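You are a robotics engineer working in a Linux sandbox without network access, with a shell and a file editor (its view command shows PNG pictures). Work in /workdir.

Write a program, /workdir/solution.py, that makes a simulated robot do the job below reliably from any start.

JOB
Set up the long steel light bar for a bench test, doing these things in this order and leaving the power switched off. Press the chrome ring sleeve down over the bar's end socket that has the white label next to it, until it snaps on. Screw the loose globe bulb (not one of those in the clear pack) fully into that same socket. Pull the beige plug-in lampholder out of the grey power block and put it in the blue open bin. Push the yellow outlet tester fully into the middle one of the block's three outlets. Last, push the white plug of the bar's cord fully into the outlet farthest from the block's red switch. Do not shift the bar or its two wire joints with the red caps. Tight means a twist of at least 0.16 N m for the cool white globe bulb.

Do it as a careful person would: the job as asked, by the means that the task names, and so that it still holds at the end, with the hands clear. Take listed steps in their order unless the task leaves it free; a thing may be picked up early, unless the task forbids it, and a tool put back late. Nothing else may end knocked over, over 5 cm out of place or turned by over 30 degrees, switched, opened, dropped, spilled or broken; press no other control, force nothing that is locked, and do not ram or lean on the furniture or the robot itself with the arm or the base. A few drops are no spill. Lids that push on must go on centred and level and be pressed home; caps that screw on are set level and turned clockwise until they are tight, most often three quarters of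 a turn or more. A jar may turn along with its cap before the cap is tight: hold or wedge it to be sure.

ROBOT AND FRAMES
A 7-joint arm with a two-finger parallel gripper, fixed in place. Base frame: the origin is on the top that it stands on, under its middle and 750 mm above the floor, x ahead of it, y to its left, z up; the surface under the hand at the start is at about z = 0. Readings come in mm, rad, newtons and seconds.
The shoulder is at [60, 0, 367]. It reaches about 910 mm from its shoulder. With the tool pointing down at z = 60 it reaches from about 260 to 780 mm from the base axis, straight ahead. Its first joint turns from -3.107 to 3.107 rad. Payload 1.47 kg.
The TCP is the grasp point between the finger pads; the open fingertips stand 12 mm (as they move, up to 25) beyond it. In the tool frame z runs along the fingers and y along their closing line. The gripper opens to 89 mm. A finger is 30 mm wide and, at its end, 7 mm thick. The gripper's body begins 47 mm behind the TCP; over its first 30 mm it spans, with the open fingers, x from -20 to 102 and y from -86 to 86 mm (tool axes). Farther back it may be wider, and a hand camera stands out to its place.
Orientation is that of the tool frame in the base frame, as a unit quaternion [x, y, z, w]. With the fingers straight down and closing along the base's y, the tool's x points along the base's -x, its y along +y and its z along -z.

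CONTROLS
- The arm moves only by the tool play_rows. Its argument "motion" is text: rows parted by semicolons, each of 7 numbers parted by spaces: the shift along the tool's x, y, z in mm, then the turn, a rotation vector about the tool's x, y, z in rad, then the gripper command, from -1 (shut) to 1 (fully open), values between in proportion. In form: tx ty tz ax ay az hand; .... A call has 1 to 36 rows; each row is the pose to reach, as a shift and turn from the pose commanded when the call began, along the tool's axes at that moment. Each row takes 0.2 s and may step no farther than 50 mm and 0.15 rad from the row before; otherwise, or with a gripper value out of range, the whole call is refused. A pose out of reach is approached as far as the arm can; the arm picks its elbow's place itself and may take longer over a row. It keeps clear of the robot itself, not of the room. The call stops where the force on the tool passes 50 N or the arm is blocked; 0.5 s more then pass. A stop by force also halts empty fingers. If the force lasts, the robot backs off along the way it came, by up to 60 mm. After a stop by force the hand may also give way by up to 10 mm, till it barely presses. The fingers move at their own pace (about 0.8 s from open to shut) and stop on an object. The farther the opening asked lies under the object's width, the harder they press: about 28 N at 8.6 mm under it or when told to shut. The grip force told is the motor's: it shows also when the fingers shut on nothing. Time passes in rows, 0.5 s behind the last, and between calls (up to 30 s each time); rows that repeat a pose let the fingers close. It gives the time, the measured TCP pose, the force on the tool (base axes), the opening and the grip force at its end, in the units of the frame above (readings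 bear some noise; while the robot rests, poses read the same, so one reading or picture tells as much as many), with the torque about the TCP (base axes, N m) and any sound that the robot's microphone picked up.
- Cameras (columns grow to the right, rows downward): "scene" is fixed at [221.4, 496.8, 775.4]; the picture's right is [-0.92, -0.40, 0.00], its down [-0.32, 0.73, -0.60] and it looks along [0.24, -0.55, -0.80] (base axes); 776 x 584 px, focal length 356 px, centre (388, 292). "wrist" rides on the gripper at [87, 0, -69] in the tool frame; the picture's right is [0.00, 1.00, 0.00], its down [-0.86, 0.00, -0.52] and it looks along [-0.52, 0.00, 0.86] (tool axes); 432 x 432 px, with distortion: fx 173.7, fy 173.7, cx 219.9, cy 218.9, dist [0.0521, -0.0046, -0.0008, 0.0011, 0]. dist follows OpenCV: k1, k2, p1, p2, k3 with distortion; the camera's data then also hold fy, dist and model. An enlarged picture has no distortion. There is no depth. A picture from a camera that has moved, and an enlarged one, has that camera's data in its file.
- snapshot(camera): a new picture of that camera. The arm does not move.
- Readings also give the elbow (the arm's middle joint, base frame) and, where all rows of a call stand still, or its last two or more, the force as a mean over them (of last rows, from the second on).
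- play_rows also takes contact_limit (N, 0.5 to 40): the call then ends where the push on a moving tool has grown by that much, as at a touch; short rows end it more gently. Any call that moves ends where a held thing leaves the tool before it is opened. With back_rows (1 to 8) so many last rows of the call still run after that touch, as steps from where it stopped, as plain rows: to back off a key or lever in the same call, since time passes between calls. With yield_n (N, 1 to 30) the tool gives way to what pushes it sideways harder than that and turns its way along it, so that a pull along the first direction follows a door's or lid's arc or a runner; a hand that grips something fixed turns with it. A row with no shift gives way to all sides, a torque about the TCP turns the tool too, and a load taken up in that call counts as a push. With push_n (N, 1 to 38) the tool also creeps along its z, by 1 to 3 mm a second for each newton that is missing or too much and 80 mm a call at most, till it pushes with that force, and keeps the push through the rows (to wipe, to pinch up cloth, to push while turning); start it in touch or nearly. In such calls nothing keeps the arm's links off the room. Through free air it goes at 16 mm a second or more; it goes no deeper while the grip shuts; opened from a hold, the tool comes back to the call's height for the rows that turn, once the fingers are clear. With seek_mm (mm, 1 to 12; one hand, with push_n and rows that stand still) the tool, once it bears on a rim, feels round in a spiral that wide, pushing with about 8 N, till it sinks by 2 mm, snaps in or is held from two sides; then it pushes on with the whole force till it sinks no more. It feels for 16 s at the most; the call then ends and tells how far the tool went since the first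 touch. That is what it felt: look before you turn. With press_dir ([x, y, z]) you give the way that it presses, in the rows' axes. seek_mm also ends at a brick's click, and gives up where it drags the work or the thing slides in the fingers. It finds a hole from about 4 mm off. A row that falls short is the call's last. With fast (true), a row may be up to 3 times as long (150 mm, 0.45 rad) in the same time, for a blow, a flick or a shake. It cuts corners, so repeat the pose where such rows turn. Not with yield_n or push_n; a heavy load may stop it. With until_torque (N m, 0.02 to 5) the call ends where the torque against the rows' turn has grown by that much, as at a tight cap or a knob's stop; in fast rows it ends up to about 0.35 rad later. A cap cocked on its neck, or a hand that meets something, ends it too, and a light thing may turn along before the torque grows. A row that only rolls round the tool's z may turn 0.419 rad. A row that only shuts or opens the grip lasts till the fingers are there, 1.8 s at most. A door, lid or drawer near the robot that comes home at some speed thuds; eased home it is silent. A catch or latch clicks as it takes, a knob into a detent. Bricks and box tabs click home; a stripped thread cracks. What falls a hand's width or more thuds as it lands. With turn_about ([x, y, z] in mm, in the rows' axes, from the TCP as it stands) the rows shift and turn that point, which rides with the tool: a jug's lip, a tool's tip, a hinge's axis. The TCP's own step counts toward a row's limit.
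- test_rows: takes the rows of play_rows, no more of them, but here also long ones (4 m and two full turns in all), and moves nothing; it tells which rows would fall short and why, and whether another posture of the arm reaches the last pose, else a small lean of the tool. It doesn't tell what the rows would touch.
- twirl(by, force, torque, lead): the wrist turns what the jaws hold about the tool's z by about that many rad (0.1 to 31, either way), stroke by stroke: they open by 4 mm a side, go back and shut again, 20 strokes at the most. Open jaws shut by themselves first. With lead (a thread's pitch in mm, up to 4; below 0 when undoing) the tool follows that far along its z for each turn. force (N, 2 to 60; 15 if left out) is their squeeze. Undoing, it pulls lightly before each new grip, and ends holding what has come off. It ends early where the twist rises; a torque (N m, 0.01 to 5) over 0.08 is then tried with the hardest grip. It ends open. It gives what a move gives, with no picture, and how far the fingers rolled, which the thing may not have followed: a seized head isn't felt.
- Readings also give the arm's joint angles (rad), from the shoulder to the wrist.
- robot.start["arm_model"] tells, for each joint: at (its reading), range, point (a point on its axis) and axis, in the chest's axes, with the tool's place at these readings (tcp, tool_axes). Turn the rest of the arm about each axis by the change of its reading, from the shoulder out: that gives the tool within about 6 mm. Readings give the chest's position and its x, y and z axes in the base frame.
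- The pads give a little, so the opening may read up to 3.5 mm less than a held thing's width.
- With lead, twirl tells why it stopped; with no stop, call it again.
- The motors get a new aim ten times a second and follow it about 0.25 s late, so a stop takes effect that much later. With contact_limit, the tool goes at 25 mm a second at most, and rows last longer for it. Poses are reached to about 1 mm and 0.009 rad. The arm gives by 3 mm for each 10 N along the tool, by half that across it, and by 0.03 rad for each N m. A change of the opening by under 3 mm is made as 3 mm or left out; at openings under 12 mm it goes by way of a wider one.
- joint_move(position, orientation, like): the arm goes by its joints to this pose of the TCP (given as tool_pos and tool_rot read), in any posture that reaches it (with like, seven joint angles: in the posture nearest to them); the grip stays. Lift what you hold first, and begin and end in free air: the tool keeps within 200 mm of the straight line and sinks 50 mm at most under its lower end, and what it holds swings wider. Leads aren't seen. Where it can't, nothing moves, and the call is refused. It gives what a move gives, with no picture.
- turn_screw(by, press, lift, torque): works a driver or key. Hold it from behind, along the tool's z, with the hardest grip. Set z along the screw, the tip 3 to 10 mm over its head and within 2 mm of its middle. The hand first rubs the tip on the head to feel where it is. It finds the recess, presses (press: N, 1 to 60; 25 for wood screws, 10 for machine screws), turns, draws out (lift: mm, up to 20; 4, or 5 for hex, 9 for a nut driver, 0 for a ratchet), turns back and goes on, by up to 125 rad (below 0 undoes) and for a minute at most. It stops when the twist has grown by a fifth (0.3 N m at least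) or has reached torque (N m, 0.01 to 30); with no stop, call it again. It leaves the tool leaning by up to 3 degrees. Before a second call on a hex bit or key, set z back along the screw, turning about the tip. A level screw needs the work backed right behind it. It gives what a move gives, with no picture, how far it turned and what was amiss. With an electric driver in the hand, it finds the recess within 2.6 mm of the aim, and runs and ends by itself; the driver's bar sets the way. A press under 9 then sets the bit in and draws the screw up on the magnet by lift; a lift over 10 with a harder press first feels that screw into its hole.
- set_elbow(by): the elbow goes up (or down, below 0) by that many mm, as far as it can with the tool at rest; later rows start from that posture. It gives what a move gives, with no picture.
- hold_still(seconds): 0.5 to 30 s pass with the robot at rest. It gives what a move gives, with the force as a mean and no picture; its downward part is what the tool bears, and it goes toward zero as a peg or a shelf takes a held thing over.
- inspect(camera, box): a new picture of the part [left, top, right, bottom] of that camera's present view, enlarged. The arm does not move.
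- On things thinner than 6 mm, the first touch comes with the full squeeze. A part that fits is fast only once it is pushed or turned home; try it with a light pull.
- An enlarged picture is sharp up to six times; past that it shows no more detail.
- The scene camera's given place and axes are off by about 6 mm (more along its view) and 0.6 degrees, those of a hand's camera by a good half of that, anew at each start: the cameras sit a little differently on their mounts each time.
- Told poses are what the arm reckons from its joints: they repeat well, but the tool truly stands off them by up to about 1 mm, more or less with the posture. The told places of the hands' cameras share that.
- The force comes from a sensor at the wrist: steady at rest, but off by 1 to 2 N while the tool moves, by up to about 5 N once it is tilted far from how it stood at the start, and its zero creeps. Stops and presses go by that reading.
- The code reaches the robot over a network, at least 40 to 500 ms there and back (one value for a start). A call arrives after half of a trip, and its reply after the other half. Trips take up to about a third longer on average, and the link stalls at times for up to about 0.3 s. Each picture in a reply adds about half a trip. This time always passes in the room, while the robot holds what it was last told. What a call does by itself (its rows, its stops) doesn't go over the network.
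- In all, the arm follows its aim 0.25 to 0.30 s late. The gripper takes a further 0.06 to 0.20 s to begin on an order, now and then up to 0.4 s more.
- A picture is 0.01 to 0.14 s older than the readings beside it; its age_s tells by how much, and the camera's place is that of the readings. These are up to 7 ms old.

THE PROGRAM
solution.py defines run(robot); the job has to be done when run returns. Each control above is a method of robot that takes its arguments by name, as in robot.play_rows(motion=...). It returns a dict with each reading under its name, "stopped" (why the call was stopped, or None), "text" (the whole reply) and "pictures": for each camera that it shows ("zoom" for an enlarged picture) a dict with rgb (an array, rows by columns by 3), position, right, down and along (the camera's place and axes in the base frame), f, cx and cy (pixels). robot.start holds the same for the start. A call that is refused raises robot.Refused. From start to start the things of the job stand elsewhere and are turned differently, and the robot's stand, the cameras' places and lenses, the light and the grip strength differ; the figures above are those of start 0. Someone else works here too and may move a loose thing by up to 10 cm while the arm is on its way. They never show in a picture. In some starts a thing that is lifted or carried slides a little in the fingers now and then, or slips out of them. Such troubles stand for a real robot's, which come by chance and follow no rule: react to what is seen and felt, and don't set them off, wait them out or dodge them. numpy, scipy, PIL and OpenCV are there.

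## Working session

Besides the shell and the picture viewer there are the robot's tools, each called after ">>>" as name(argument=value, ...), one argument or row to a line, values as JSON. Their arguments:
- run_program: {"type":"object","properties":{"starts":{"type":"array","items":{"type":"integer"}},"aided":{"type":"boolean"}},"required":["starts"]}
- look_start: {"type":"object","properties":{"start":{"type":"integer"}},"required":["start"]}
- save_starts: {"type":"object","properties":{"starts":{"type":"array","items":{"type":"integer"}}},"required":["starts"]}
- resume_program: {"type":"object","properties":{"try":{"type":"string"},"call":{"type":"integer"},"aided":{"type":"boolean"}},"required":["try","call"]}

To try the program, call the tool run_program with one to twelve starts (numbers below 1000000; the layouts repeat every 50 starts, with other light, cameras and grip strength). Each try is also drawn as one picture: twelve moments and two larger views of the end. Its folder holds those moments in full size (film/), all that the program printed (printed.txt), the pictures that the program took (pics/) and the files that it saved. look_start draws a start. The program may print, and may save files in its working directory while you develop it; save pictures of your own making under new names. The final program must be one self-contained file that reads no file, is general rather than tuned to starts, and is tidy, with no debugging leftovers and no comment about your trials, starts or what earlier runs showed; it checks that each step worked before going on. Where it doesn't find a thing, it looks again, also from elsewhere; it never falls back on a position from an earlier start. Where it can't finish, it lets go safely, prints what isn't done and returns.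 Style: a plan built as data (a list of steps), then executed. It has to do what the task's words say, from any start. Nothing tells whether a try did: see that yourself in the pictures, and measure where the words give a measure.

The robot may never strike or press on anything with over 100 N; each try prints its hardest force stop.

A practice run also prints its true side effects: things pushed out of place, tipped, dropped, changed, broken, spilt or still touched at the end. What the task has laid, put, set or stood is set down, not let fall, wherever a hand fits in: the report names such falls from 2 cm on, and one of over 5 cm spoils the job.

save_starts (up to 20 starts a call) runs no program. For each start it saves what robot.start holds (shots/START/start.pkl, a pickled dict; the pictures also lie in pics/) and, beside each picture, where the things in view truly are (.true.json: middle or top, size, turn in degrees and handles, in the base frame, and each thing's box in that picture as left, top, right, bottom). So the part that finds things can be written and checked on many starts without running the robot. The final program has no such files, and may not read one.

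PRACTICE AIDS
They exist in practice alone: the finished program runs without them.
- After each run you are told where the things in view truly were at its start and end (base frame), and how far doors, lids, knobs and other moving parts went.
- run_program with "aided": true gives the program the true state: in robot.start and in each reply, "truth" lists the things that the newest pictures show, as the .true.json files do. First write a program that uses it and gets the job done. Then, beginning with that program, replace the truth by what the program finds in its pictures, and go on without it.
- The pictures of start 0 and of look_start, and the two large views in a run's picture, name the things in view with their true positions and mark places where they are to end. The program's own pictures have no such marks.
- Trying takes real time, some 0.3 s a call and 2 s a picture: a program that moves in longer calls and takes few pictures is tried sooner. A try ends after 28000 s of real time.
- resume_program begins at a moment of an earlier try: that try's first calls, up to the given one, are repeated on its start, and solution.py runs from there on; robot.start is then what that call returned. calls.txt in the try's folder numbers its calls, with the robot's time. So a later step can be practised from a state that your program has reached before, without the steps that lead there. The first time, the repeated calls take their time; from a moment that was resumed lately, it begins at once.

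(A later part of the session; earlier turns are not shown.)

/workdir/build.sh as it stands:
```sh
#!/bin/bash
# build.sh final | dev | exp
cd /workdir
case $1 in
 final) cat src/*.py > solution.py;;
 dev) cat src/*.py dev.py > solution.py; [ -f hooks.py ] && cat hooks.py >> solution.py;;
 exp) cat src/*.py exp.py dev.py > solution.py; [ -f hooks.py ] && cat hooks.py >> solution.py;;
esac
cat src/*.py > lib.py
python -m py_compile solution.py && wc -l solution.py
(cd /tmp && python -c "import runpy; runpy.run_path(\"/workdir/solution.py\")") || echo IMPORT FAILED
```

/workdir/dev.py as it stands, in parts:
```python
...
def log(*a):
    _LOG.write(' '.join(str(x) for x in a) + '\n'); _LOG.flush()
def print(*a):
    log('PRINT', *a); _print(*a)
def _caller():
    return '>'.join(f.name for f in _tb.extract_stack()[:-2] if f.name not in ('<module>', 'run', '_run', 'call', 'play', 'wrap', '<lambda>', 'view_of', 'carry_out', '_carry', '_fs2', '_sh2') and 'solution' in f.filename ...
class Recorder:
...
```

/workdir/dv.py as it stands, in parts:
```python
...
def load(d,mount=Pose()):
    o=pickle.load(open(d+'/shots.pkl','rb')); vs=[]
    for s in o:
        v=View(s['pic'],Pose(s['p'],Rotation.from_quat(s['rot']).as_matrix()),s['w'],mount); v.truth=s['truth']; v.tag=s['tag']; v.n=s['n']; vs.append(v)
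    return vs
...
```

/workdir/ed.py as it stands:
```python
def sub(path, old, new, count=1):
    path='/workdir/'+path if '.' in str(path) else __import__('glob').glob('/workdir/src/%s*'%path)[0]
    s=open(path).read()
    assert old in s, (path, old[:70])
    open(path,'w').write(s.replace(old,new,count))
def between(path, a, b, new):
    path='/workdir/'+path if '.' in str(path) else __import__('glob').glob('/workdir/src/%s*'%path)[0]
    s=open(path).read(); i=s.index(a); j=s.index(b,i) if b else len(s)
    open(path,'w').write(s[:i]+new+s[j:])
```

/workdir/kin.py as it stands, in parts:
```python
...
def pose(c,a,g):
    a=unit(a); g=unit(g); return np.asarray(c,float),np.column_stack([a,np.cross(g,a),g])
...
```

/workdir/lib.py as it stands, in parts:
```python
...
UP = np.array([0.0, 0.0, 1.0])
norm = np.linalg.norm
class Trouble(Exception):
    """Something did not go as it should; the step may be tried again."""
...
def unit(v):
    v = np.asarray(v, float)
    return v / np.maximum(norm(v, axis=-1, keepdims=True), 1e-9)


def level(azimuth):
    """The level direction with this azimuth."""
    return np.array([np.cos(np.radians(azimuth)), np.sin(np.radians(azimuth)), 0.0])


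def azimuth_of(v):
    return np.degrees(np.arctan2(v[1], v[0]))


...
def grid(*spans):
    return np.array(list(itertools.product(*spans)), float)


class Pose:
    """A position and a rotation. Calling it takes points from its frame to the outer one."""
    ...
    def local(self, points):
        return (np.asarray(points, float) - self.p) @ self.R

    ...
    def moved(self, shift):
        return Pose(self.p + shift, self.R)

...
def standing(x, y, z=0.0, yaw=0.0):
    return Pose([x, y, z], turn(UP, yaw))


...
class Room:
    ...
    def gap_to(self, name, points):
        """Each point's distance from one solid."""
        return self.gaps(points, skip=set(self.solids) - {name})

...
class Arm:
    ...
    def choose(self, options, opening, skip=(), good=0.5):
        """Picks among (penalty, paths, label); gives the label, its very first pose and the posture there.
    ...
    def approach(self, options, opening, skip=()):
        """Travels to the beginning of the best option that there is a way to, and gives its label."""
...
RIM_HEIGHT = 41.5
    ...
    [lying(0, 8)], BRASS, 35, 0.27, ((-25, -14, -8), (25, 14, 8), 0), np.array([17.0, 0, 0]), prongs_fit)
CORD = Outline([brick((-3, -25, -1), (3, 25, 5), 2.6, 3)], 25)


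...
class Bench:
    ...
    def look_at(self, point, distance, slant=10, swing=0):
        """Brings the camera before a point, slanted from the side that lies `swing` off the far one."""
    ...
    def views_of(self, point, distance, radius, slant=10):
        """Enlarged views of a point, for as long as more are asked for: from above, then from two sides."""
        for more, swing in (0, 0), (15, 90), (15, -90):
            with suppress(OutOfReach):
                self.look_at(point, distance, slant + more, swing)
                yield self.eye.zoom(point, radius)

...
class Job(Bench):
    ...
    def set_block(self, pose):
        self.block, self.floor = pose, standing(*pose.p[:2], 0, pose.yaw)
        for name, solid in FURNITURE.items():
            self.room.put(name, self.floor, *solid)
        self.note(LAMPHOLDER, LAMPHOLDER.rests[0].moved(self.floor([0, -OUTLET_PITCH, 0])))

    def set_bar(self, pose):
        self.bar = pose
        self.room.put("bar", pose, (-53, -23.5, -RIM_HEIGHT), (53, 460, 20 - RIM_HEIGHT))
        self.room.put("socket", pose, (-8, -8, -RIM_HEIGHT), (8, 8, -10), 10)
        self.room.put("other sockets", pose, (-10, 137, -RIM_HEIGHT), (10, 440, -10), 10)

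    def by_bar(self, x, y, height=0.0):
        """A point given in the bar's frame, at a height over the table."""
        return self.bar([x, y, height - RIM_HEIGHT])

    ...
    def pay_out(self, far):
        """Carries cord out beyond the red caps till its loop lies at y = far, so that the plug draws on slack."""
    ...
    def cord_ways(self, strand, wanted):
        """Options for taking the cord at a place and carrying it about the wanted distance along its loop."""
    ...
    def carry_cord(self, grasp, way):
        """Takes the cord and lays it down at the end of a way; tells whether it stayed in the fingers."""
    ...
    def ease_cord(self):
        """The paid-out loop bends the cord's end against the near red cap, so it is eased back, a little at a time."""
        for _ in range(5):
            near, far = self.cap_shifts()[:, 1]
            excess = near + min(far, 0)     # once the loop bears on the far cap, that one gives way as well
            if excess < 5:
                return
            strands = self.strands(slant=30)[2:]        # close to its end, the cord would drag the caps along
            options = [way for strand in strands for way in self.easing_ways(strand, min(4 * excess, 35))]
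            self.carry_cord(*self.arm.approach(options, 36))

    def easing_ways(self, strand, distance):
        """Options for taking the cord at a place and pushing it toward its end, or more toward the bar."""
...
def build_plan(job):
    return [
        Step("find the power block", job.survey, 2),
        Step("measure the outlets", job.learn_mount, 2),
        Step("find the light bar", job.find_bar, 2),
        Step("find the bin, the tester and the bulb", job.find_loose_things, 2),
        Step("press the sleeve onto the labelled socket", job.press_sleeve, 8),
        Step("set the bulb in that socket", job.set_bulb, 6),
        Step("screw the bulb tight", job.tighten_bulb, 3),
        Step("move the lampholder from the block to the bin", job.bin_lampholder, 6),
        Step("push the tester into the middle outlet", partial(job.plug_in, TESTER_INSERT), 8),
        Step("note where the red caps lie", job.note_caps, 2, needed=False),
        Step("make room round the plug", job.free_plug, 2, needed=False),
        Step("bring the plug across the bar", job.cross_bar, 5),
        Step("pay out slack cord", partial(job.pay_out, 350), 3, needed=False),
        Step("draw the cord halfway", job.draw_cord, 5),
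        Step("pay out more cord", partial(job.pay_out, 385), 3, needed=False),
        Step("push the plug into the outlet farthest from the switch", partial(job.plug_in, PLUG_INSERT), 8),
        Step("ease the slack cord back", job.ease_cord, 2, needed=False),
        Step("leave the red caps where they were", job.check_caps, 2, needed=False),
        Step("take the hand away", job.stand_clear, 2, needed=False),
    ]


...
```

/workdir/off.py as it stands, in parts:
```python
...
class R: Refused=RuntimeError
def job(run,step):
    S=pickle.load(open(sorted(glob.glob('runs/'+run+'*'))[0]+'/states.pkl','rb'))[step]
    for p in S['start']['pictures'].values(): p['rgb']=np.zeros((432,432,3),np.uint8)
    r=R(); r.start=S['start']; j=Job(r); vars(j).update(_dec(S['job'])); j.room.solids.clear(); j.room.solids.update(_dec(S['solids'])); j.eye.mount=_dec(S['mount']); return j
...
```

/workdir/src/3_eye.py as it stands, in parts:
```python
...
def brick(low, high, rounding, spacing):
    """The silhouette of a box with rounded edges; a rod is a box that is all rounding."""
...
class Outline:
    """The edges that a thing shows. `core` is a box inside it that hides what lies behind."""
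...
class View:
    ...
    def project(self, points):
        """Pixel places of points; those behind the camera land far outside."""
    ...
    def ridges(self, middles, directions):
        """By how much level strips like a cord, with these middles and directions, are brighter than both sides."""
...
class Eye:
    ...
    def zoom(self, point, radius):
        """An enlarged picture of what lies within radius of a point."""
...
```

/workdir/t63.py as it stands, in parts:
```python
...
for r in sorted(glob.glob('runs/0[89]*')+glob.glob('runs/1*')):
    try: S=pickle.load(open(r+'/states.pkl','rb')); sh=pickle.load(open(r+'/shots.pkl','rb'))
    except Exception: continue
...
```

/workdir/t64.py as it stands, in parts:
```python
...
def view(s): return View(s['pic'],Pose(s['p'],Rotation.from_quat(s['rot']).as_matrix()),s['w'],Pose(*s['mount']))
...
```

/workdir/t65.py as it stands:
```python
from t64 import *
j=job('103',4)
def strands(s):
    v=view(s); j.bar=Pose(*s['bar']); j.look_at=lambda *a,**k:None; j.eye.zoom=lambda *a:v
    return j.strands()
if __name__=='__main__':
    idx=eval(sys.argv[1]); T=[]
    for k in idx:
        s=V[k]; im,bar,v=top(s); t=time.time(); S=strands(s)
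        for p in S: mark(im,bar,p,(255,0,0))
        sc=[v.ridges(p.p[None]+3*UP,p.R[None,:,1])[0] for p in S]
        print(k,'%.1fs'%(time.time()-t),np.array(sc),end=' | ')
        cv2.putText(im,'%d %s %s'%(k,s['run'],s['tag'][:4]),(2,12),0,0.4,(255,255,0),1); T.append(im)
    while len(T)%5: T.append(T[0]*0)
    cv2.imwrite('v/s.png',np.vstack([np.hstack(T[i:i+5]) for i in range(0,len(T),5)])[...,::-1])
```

View /workdir/v/s.png

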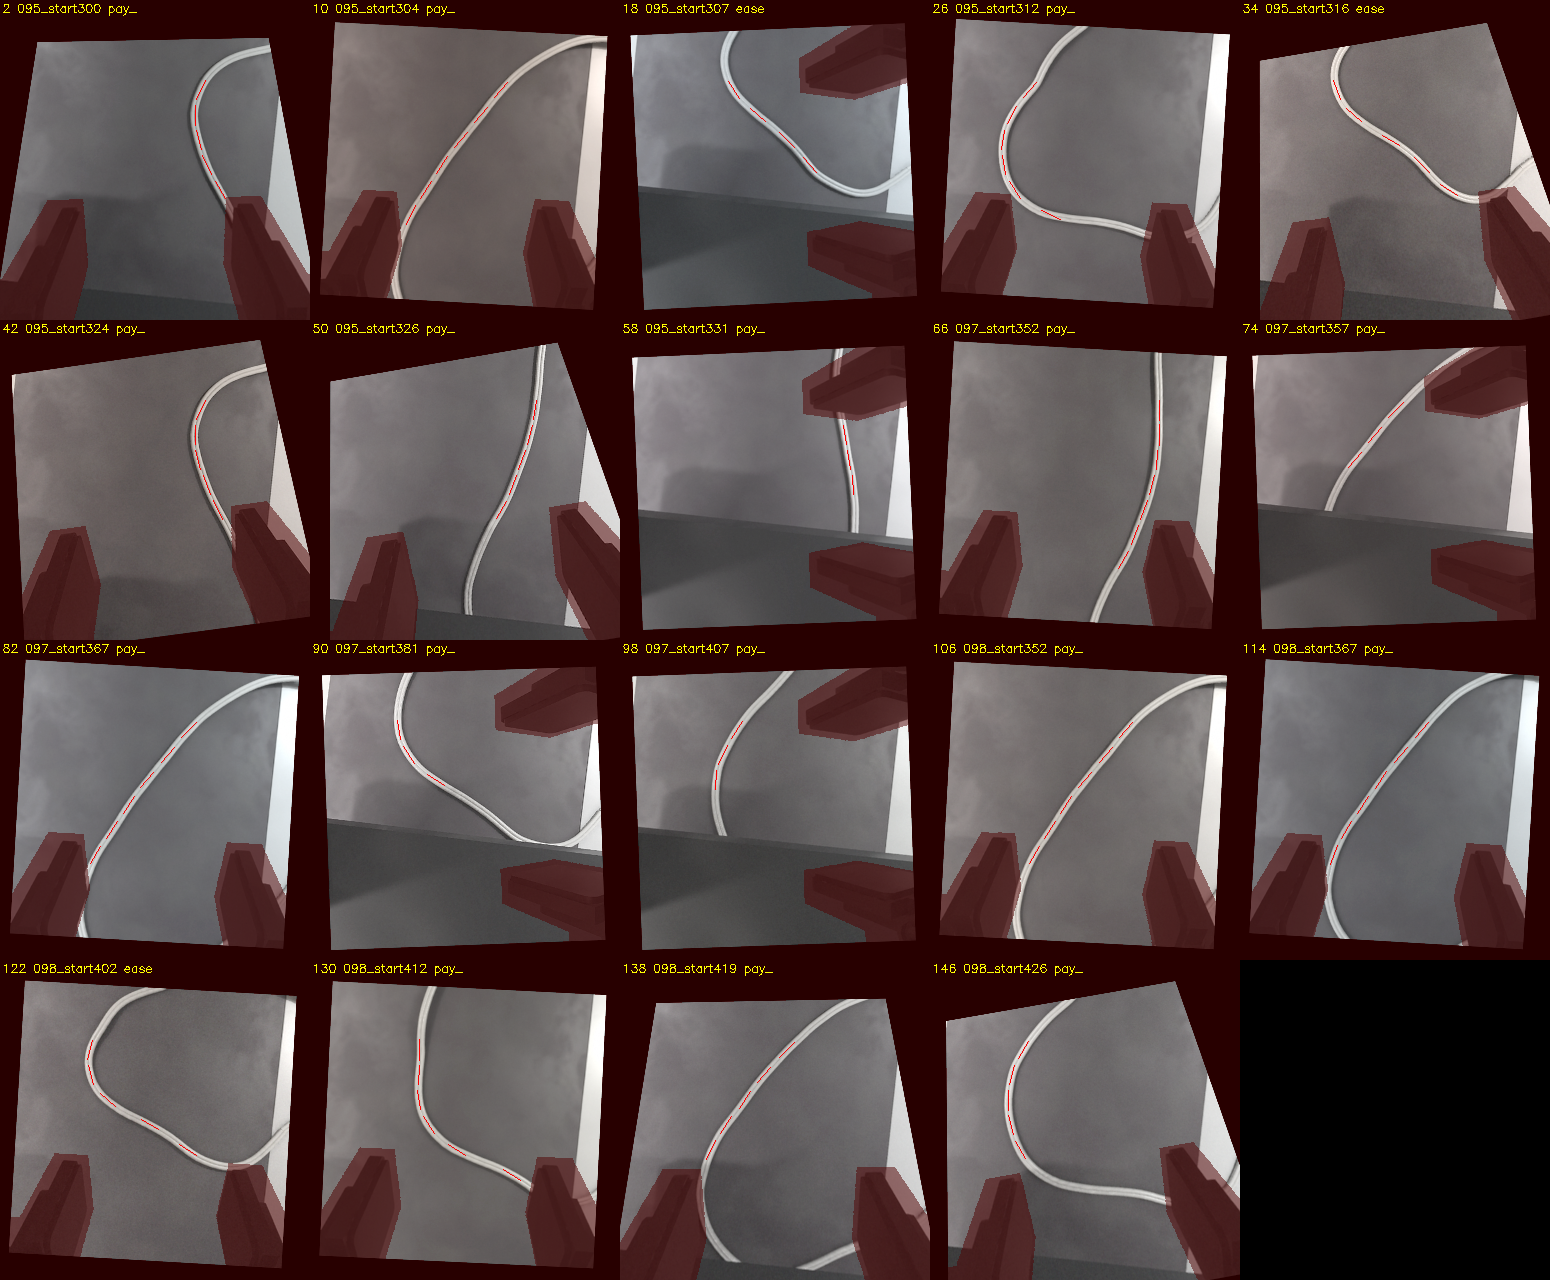

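```bash
cd /workdir; cat > t66.py <<'E'
from off import *
import sys,cv2,re
from t65 import strands,view
T=[]
def comp(ss,bar):
    xs,ys=np.arange(-400,-20,1.5),np.arange(470,-40,-1.5)
    P=bar(np.dstack([*np.meshgrid(xs,ys),np.full((len(ys),len(xs)),3-RIM_HEIGHT)])); out=np.zeros((*P.shape[:2],3),np.uint8)
    for s in ss:
        v=view(s); px=v.project(P).astype(np.float32); im=cv2.remap(v.rgb,px,None,cv2.INTER_LINEAR); c=cv2.remap(v.clear,px,None,cv2.INTER_LINEAR)>0.9
        out[c]=(255*(im[c]/255.)**0.7)
    return out
for name in sys.argv[1:]:
    r=glob.glob('runs/'+name)[0]; S=pickle.load(open(r+'/states.pkl','rb')); sh=pickle.load(open(r+'/shots.pkl','rb')); b=S[max(S)]['job']['bar']; bar=Pose(b[1],b[2])
    I=[i for i,s in enumerate(sh) if 'strands' in s['tag'] and S[14]['n']<s['n']<=S[15]['n']]
    for i in I[1:3]:
        im=comp([sh[i-1],sh[i]],bar); st=strands(dict(sh[i],bar=(b[1],b[2])))
        ends=[bar.local(sh[k]['fits'][0][1])[1] for k in (i-1,i+1)]
        for p in st:
            x,y,_=bar.local(p.p); cv2.circle(im,(int((x+400)/1.5),int((470-y)/1.5)),2,(255,0,0),-1)
        cv2.putText(im,'%s %d>%d'%(r[5:],*ends),(2,12),0,0.4,(255,255,0),1); T.append(im)
while len(T)%6: T.append(T[0]*0)
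cv2.imwrite('v/s.png',np.vstack([np.hstack(T[i:i+6]) for i in range(0,len(T),6)])[...,::-1])
E
python t66.py 098_start352 098_start417 095_start304 095_start312 095_start307 095_start316 095_start324 095_start326 095_start331
```

```text
(no output)
```

View /workdir/v/s.png

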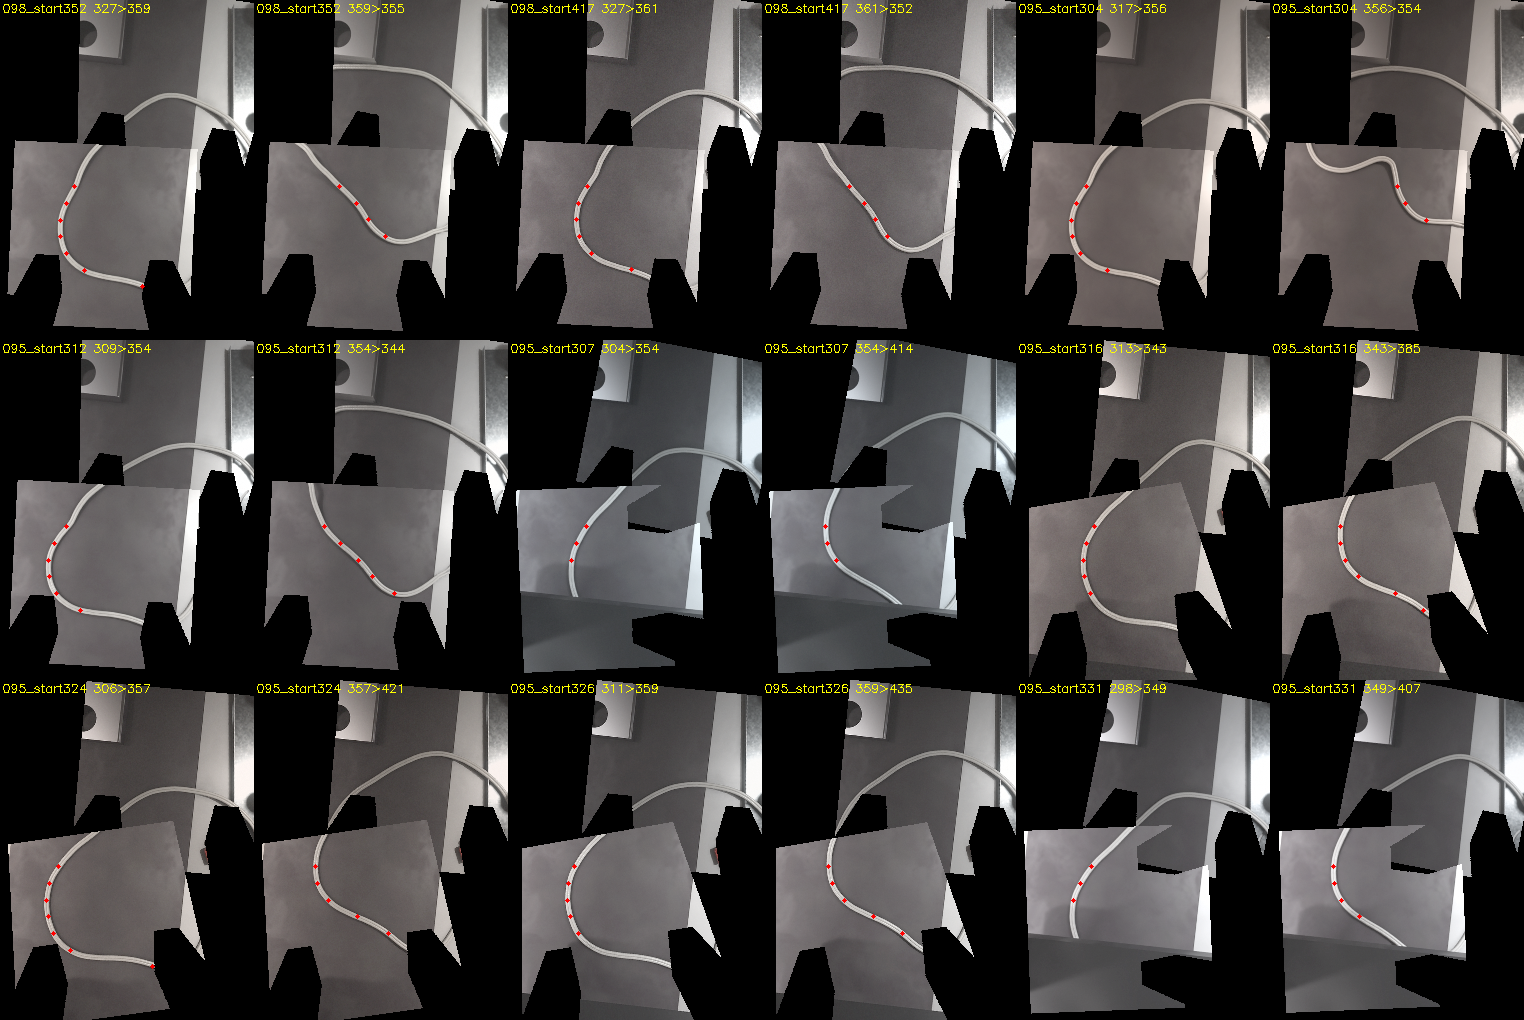

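```bash
cd /workdir; python - <<'E'
from ed import *
between(6,'    def pay_out(self','    def cord_ways','''    def pay_out(self, far):
        """Carries cord out beyond the red caps till its loop lies at y = far, so that the plug draws on slack."""
        reached, carried = 0.0, False
        for _ in range(5):
            before, reached = reached, self.loop_end()
            lack = far - reached
            if lack < 18 or carried and reached < before + 8:       # far enough, or as far as it will go
                return
            options = [way for strand in self.strands() for way in self.cord_ways(strand, min(90 + 1.3 * lack, 230))]
            carried = self.carry_cord(*self.arm.approach(options, 36))
        raise Trouble("the cord does not stay out")

    def cord_crossing(self, view, start, end, slants):
        """Where the cord first crosses a line given in the bar's frame, as a pose with y along the cord; or None."""
        start, end = self.by_bar(*start, 3), self.by_bar(*end, 3)
        distances, yaws = grid(np.arange(norm(end - start)), azimuth_of(end - start) + np.array(slants)).T
        middles = start + distances[:, None] * unit(end - start)
        scores = view.ridges(middles, np.array([level(yaw + 90) for yaw in yaws]))
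        if scores.max() < 0.25:
            return None
        best = (scores * (distances < distances[scores > 0.25].min() + 15)).argmax()
        return standing(*middles[best, :2], 0, yaws[best])

    def strands(self):
        """Places to take the outer strand of the cord's loop."""
        middle = self.by_bar(-245, 115)
        self.look_at(middle, 280, slant=0)
        view = self.eye.zoom(middle, 140)
        found = [self.cord_crossing(view, (-370, y), (-140, y), range(-50, 66, 5)) for y in range(40, 215, 25)]
        return [pose for pose in found if pose and self.room.gap_to("stand", pose.p) > 25]

    def loop_end(self):
        """How far along the bar the cord's loop reaches; a loop that bulges out to the side counts for more."""
        for view in self.views_of(self.by_bar(-145, 320), 280, 140, slant=0):
            tip, side = (self.cord_crossing(view, (x, 460), (x, 190), range(-60, 61, 5)) for x in (-145, -235))
            if tip:
                return max(self.bar.local(pose.p)[1] + bonus for pose, bonus in ((tip, 0), (side, 40)) if pose)
        raise Trouble("the cord's loop is not clearly seen")

''')
E
./build.sh dev; cat > t67.py <<'E'
from off import *
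from t64 import view
j=job('103',4); D=[]
for r in sorted(glob.glob('runs/09[4-8]*')):
    try: S=pickle.load(open(r+'/states.pkl','rb')); sh=pickle.load(open(r+'/shots.pkl','rb'))
    except Exception: continue
    b=S[max(S)]['job']['bar']; j.bar=Pose(b[1],b[2]); out=[]
    for s in sh:
        if 'loop_end' in s['tag']:
            v=view(s); old=j.bar.local(s['fits'][0][1])[1] if s['fits'] else 0
            P=[j.cord_crossing(v,(x,460),(x,190),range(-60,61,5)) for x in (-145,-235)]
            f=lambda p:'%d(%.2f)'%(j.bar.local(p.p)[1],v.ridges(p.p[None]+3*UP,p.R[None,:,1])[0]) if p else '-'
            out.append('%s%s%s'%('' if P[0] and abs(old-j.bar.local(P[0].p)[1])<4 else 'OLD%d:'%old,f(P[0]),'/'+f(P[1]) if P[1] else ''))
    if out: print(r[5:],*out)
E
python t67.py
```

```text
2164 solution.py
095_start300 228(0.71) 327(0.64) 367(0.68)/198(0.26) 259(0.72) 347(0.66)/315(0.42) 430(0.66)/327(0.48)
095_start304 232(0.72) 321(0.68) 355(0.69) 233(0.72) 316(0.69) 355(0.70)/366(0.65) 354(0.68)/370(0.29)
095_start307 235(0.69) 306(0.63) 346(0.65) 261(0.66) 305(0.69) 355(0.66) 415(0.70)/335(0.66)
095_start310 230(0.70) 334(0.68) 229(0.69) 311(0.70) 375(0.68)/352(0.69)
095_start312 234(0.74) 321(0.69) 360(0.70) 242(0.69) 309(0.72) 354(0.73)/369(0.69) 344(0.71)/369(0.68)
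095_start316 229(0.71) 335(0.64) 244(0.70) 313(0.65) 344(0.69) 384(0.71)/351(0.66)
095_start319 228(0.69) 316(0.63) 358(0.70) 246(0.70) 318(0.66) 403(0.66)/354(0.68)
095_start324 227(0.69) 332(0.62) 228(0.67) 306(0.68) 358(0.66)/312(0.69) 421(0.70)/335(0.71)
095_start326 230(0.68) 331(0.64) 361(0.67) 266(0.72) 311(0.67) 359(0.65)/313(0.68) 435(0.68)/305(0.41)
095_start331 230(0.69) 295(0.66) 339(0.67) 251(0.69) 297(0.67) 348(0.68) 406(0.70)/338(0.69)
097_start352 227(0.73) 316(0.68) 367(0.80) 242(0.71) 295(0.73) 335(0.69)/367(0.48) 326(0.70)/360(0.73)
097_start357 235(0.69) 327(0.59) 361(0.67) 259(0.67)/197(0.39) 305(0.69) 365(0.64)/325(0.66) 376(0.65)
097_start367 233(0.74) 324(0.69) 354(0.70) 234(0.73) 308(0.69) 363(0.74)/365(0.70) 354(0.74)/370(0.36)
097_start381 237(0.66) 305(0.63) 349(0.62) 261(0.64) 302(0.69) 361(0.62)/327(0.65) 367(0.64)
097_start407 236(0.70) 306(0.64) 346(0.65) 260(0.68) 306(0.69) 358(0.67)/310(0.27) 421(0.69)/331(0.61)
098_start352 233(0.73) 306(0.67) 350(0.74) 231(0.70) 327(0.67) 359(0.70)/370(0.34) 356(0.68)
098_start367 230(0.74) 310(0.74) 361(0.80) 243(0.71) 340(0.69) 379(0.73)/360(0.72)
098_start402 233(0.70) 307(0.70) 352(0.78) 237(0.69) 337(0.69) 375(0.74)/352(0.73)
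098_start404 234(0.72) 318(0.73) 366(0.84) 253(0.68) 355(0.71)/321(0.69) 370(0.71)/372(0.51)
098_start412 231(0.73) 316(0.68) 371(0.80) 267(0.73) 348(0.72)/305(0.29) 375(0.70)/365(0.65)
098_start417 231(0.73) 310(0.67) 357(0.73) 236(0.67) 328(0.71) 362(0.71)/368(0.38) 352(0.73)/370(0.27)
098_start419 225(0.71) 316(0.64) 359(0.67) 246(0.70) 320(0.66) 411(0.67)/346(0.65)
098_start426 224(0.71) 329(0.60) 362(0.68) 262(0.73) 303(0.69) 370(0.64)/333(0.67)
```

```bash
cd /workdir; python - <<'E'
from ed import *
sub(6,'(side, 40))','(side, 20))')
E
ls runs/102_start39/pics/*.png | sed 's/.*\///; s/_zoom.png//' | tr '\n' ' '; cat pm.py; python pm.py 102_start39 590 700 5 310; cat runs/102_start39/printed.txt
```

```text
000_scene.png 000_wrist.png 005_wrist.png 008_wrist.png 012_wrist.png 019 022 024 027 029 034_wrist.png 036 042_wrist.png 044 047_wrist.png 050 053_wrist.png 055 058 060_wrist.png 064 068 071 086 099 102 106 108 118 164 167 169 182 192 196 198 211 219 221 232 240 242 264 267 274 281 283 303 311 313 326 376 378 380 382 386 388 407 410 428 431 448 451 454 458 460 480 483 500 503 521 524 542 545 552 554 568 571 573 580 584 586 593 598 600 615 623 625 637 645 647 660 663 668 670 684 690 692 705 755 757 760 # pm.py RUN first last cols size : montage of a run's own pictures by number
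import sys,glob,cv2,numpy as np,os
d=sorted(glob.glob('runs/'+sys.argv[1]+'*'))[0]; a,b,cols,sz=map(int,sys.argv[2:6]); ims=[]
for f in sorted(glob.glob(d+'/pics/*.png')):
    n=int(os.path.basename(f).split('_')[0])
    if a<=n<=b:
        im=cv2.resize(cv2.imread(f),(sz,sz),interpolation=cv2.INTER_AREA); cv2.putText(im,str(n),(3,14),0,.5,(0,255,255)); ims.append(im)
while len(ims)%cols: ims.append(ims[0]*0)
cv2.imwrite('v/s.png',np.vstack([np.hstack(ims[i:i+cols]) for i in range(0,len(ims),cols)])); print(len(ims))
20
While trying to push the tester into the middle outlet: the tester slipped out of the fingers.
Looking again: the fingers did not shut on the plug.
Looking again: the fingers met something on the way to the plug.
Looking again: the fingers met something on the way to the plug.
Looking again: the fingers did not shut on the plug.
Looking again: the fingers did not shut on the plug.
While trying to leave the red caps where they were: a red cap is seen 102 mm from its place.
While trying to leave the red caps where they were: a red cap is seen 102 mm from its place.
Not done: leave the red caps where they were
```

View /workdir/v/s.png

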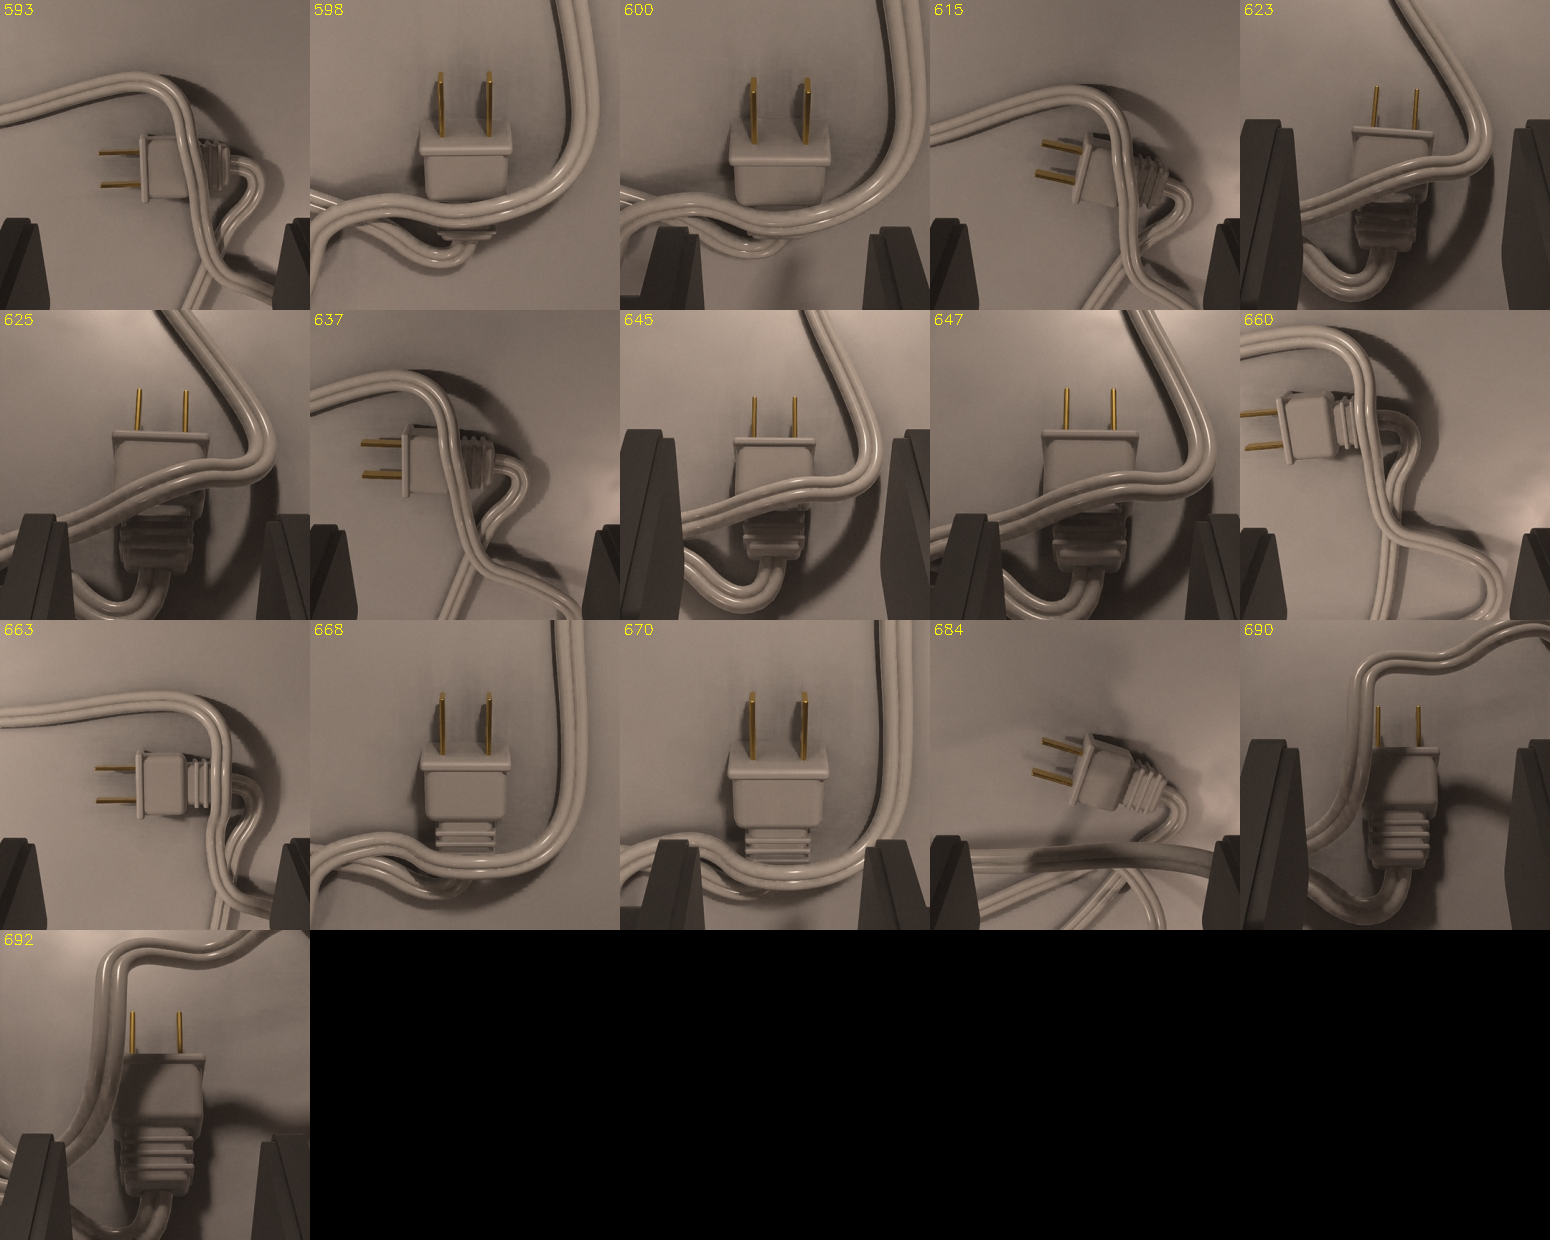

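```bash
cd /workdir; python pm.py 102_start39 500 590 4 300; sed -n '522,548p' runs/102_start39/calls.txt | cut -c1-200
```

```text
16
522 883.6 s play_rows
523 884.7 s play_rows
524 886.3 s play_rows
525 888.4 s joint_move
526 890.2 s joint_move
527 890.5 s inspect
528 893.0 s joint_move
529 894.8 s joint_move
530 896.4 s play_rows
531 896.7 s inspect
532 898.1 s play_rows
533 898.3 s inspect
534 899.5 s play_rows
535 902.2 s play_rows
536 903.4 s play_rows
537 905.0 s play_rows
538 906.9 s joint_move
539 908.8 s joint_move
540 909.0 s inspect
541 911.3 s joint_move
542 912.9 s joint_move
543 914.5 s play_rows
544 914.7 s inspect
545 916.2 s play_rows
546 916.4 s inspect
547 917.6 s play_rows
548 920.6 s play_rows
```

View /workdir/v/s.png

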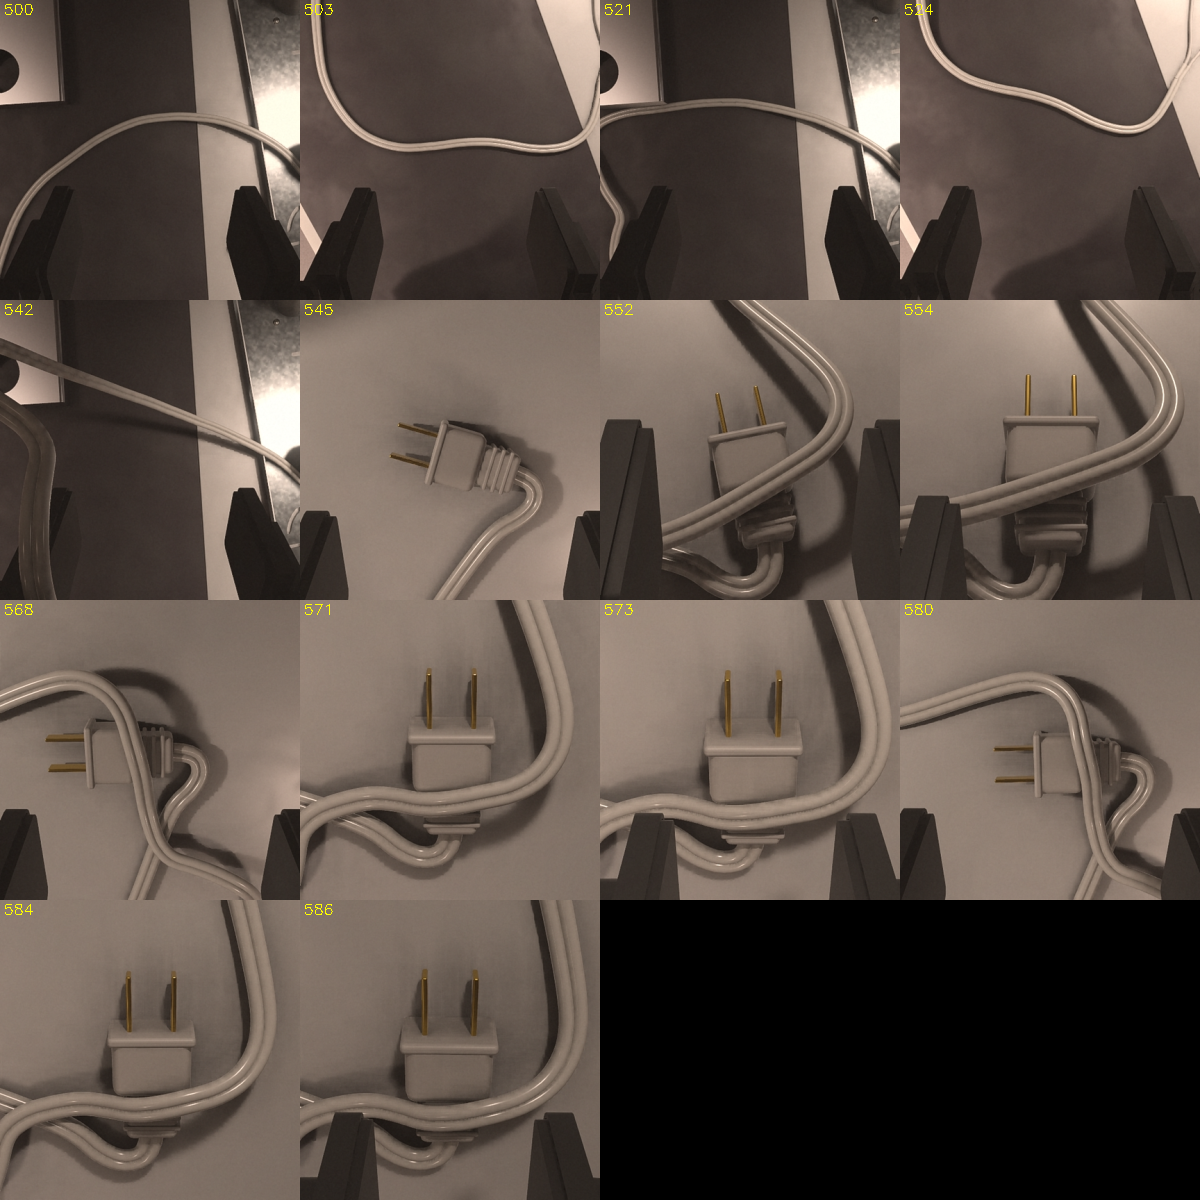

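```bash
cd /workdir; python pm.py 102_start44 0 9999 1 10 >/dev/null; ls runs/102_start44/pics/*.png | tail -8; cat runs/102_start44/printed.txt; cat > t68.py <<'E'
from t65 import *
import t65
for k,s in enumerate(V):
    if 'ease' not in s['tag']: continue
    if int(s['run'][-3:])%50 not in (7,31): continue
    t65.j=jj=job(s['run'],16); S=strands(s); out=[]
    for sh in (0,-50):
        j2=job(s['run'],16); j2.set_block(j2.block.moved((sh,0,0))); j2.set_bar(j2.bar.moved((sh,0,0)))
        for p in S:
            p=p.moved((sh,0,0))
            try: j2.arm.choose(j2.easing_ways(p,30),36); ok='ok'
            except Trouble: ok='NO'
            out.append('%d,%d:%s'%(*j2.bar.local(p.p)[:2],ok))
        out.append('|')
    print(k,s['run'],*out)
E
python t68.py
```

```text
runs/102_start44/pics/685_zoom.png
runs/102_start44/pics/706_zoom.png
runs/102_start44/pics/710_zoom.png
runs/102_start44/pics/728_zoom.png
runs/102_start44/pics/732_zoom.png
runs/102_start44/pics/737_zoom.png
runs/102_start44/pics/741_zoom.png
runs/102_start44/pics/746_zoom.png
While trying to press the sleeve onto the labelled socket: the sleeve did not snap on.
While trying to ease the slack cord back: there is no way to reach it.
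While trying to ease the slack cord back: there is no way to reach it.
Not done: ease the slack cord back
18 095_start307 -210,115:NO -233,140:ok -262,165:ok -286,190:ok | -210,115:NO -233,140:ok -262,165:ok -286,190:ok |
19 095_start307 -211,115:NO -233,140:ok -262,165:ok -286,190:ok | -211,115:NO -233,140:ok -262,165:ok -286,190:ok |
62 095_start331 -219,114:NO -244,140:ok -270,164:ok -294,189:ok | -219,114:NO -244,140:ok -270,164:ok -294,189:ok |
63 095_start331 -225,114:NO -250,139:ok -270,164:ok -280,189:ok | -225,114:NO -250,139:ok -270,164:ok -280,189:ok |
64 095_start331 -225,114:NO -250,139:ok -270,164:ok -280,189:ok | -225,114:NO -250,139:ok -270,164:ok -280,189:ok |
77 097_start357 -213,115:NO -236,140:ok -255,165:ok -269,190:ok | -213,115:NO -236,140:ok -255,165:ok -269,190:ok |
78 097_start357 -220,115:NO -236,140:ok -248,165:ok -253,190:ok | -220,115:NO -236,140:ok -248,165:ok -253,190:ok |
79 097_start357 -256,140:ok -263,165:ok -262,190:ok | -256,140:ok -263,165:ok -262,190:ok |
91 097_start381 -234,139:ok -254,164:ok -270,189:ok | -234,139:ok -254,164:ok -270,189:ok |
92 097_start381 -238,139:ok -251,164:ok -257,189:ok | -238,139:ok -251,164:ok -257,189:ok |
93 097_start381 -233,139:ok -240,164:ok -237,189:ok | -233,139:ok -240,164:ok -237,189:ok |
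94 097_start381 -247,139:ok -247,164:ok -235,189:ok | -247,139:ok -247,164:ok -235,189:ok |
100 097_start407 -213,114:NO -234,139:ok -260,164:ok -286,189:ok | -213,114:NO -234,139:ok -260,164:ok -286,189:ok |
101 097_start407 -226,114:NO -252,139:ok -272,164:ok -282,189:ok | -226,114:NO -252,139:ok -272,164:ok -282,189:ok |
102 097_start407 -240,114:NO -262,140:ok -269,164:ok -265,189:ok | -240,114:NO -262,140:ok -269,164:ok -265,189:ok |
103 097_start407 -265,139:ok -263,164:ok -255,189:ok | -265,139:ok -263,164:ok -255,189:ok |
```

```bash
cd /workdir; python pm.py 102_start44 680 750 4 300
```

```text
12
```

View /workdir/v/s.png

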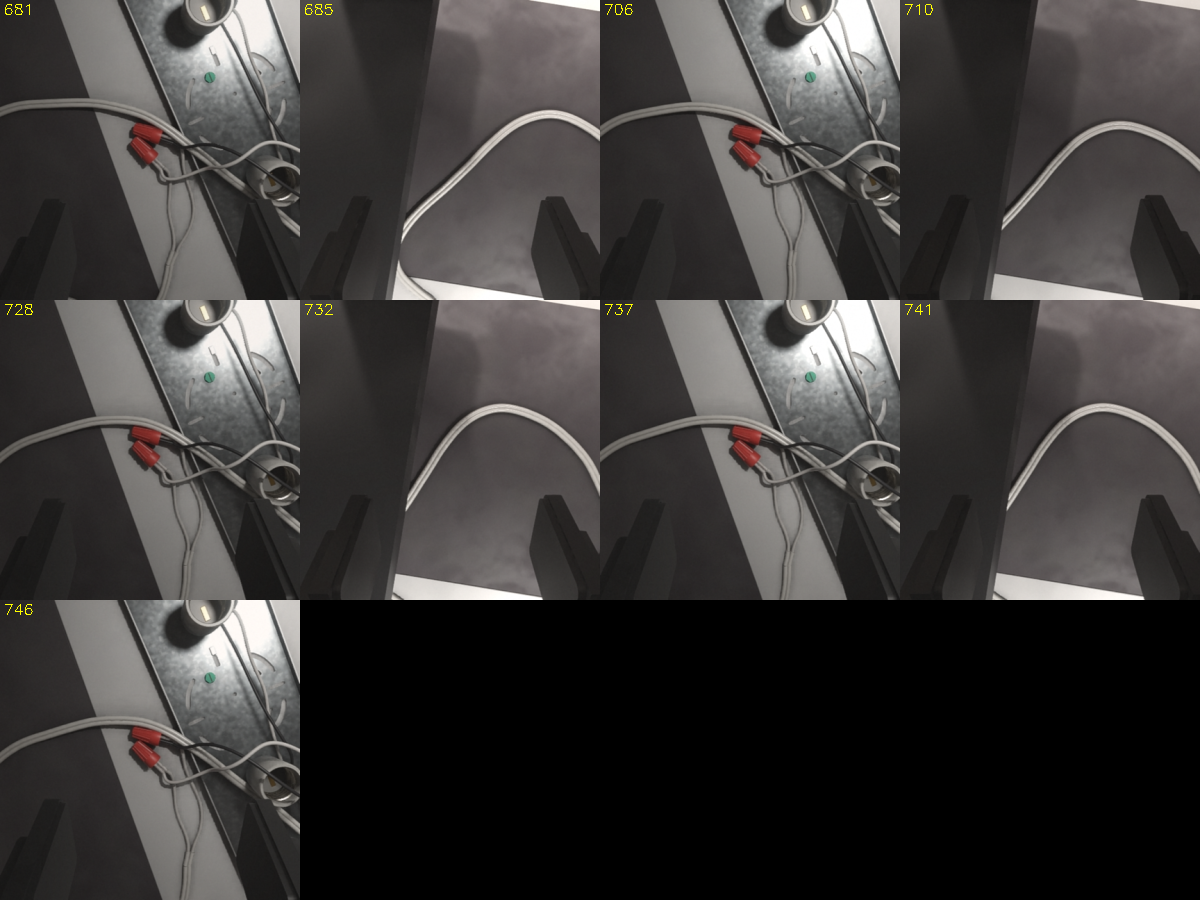

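```bash
cd /workdir; python - <<'E'
from ed import *
sub(6,'''            strands = self.strands(slant=30)[2:]        # close to its end, the cord would drag the caps along
            options = [way for strand in strands for way in self.easing_ways(strand, min(4 * excess, 35))]
''','''            strands = self.strands()
            options = [way for strand in strands[2:] or strands[-1:]    # close to its end, the cord would drag the caps
                       for way in self.easing_ways(strand, min(4 * excess, 35))]
''')
sub(4,'''CORD = Outline([brick((-3, -25, -1), (3, 25, 5), 2.6, 3)], 25)
''','')
sub(6,'partial(job.pay_out, 350), 3','partial(job.pay_out, 350), 2')
sub(6,'partial(job.pay_out, 385), 3','partial(job.pay_out, 385), 2')
E
cat >> dev.py <<'E'
_le = _Job.loop_end; _st = _Job.strands
def _le2(self):
    r = _le(self); log('LOOP %d' % r); return r
def _st2(self):
    r = _st(self); log('   STRANDS', *['%d,%d/%d' % (*self.bar.local(p.p)[:2], p.yaw - self.bar.yaw) for p in r]); return r
_Job.loop_end = _le2; _Job.strands = _st2
E
sed -i "s/'_carry', '_fs2', '_sh2'/'_carry', '_fs2', '_sh2', '_le2', '_st2'/" dev.py; cat t54.py; cat sm.sh; ./build.sh dev; awk 'length>120' src/*.py
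```

```text
from off import *
import re,sys
for r in sorted(sum([glob.glob('runs/'+a+'*') for a in sys.argv[1:]],[])):
    L=open(r+'/log.txt').read().split('\n')
    step=None; out={}; ends={}; bar=None
    try:
        S=pickle.load(open(r+'/states.pkl','rb')); b=S[max(S)]['job']['bar']; bar=Pose(b[1],b[2])
    except Exception: pass
    for i,l in enumerate(L):
        if l.startswith('STEP'): step=int(l.split()[1])
        m=re.search(r'CAPS black \[(.*?)\].*white \[(.*?)\]',l)
        if m:
            v='%s/%s'%(m.group(1).replace(' ',''),m.group(2).replace(' ',''))
            o=out.setdefault(step,[])
            if not o or o[-1]!=v: o.append(v)
        if 'loop_end>views_of>zoom' in l:
            m=[x for x in L[i+1:i+3] if 'SEE CORD' in x]
            if m: ends.setdefault(step,[]).append(int(bar.local(np.array(re.search(r'\[(.*?)\]',m[0]).group(1).split(),float))[1]))
    print(r[5:], ' | '.join('%d: %s%s'%(k,' '.join(v),ends.get(k,'')) for k,v in out.items() if k not in (10,11,13)))
#!/bin/bash
# sm.sh RUNPREFIX : one block per start
for d in /workdir/runs/$1*; do
  echo "== $(basename $d) calls $(grep -c '^#' $d/log.txt) t$(grep -oE ' t[0-9]+ ' $d/log.txt | tail -1 | tr -d ' t') $(grep CPU $d/log.txt | cut -c1-8) $(grep 'NOTE scr' $d/log.txt | cut -c6-) refused $(grep -c REFUSED $d/log.txt) | $(grep CAPS $d/log.txt | tail -1 | cut -c9-)"
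  grep PRINT $d/log.txt | sed -E 's/PRINT (While trying to )?//' | cut -c1-${W:-140} | uniq -c | sed 's/^ *1 /  /'
done
2170 solution.py
```

```bash
cd /workdir; python - <<'E'
s=open('t54.py').read()
i=s.index("        if 'loop_end>views_of>zoom'"); j=s.index("    print(r[5:]")
s=s[:i]+"        if l.startswith('LOOP'): ends.setdefault(step,[]).append(int(l.split()[1]))\n"+s[j:]
open('t54.py','w').write(s)
E
```

```text
(no output)
```

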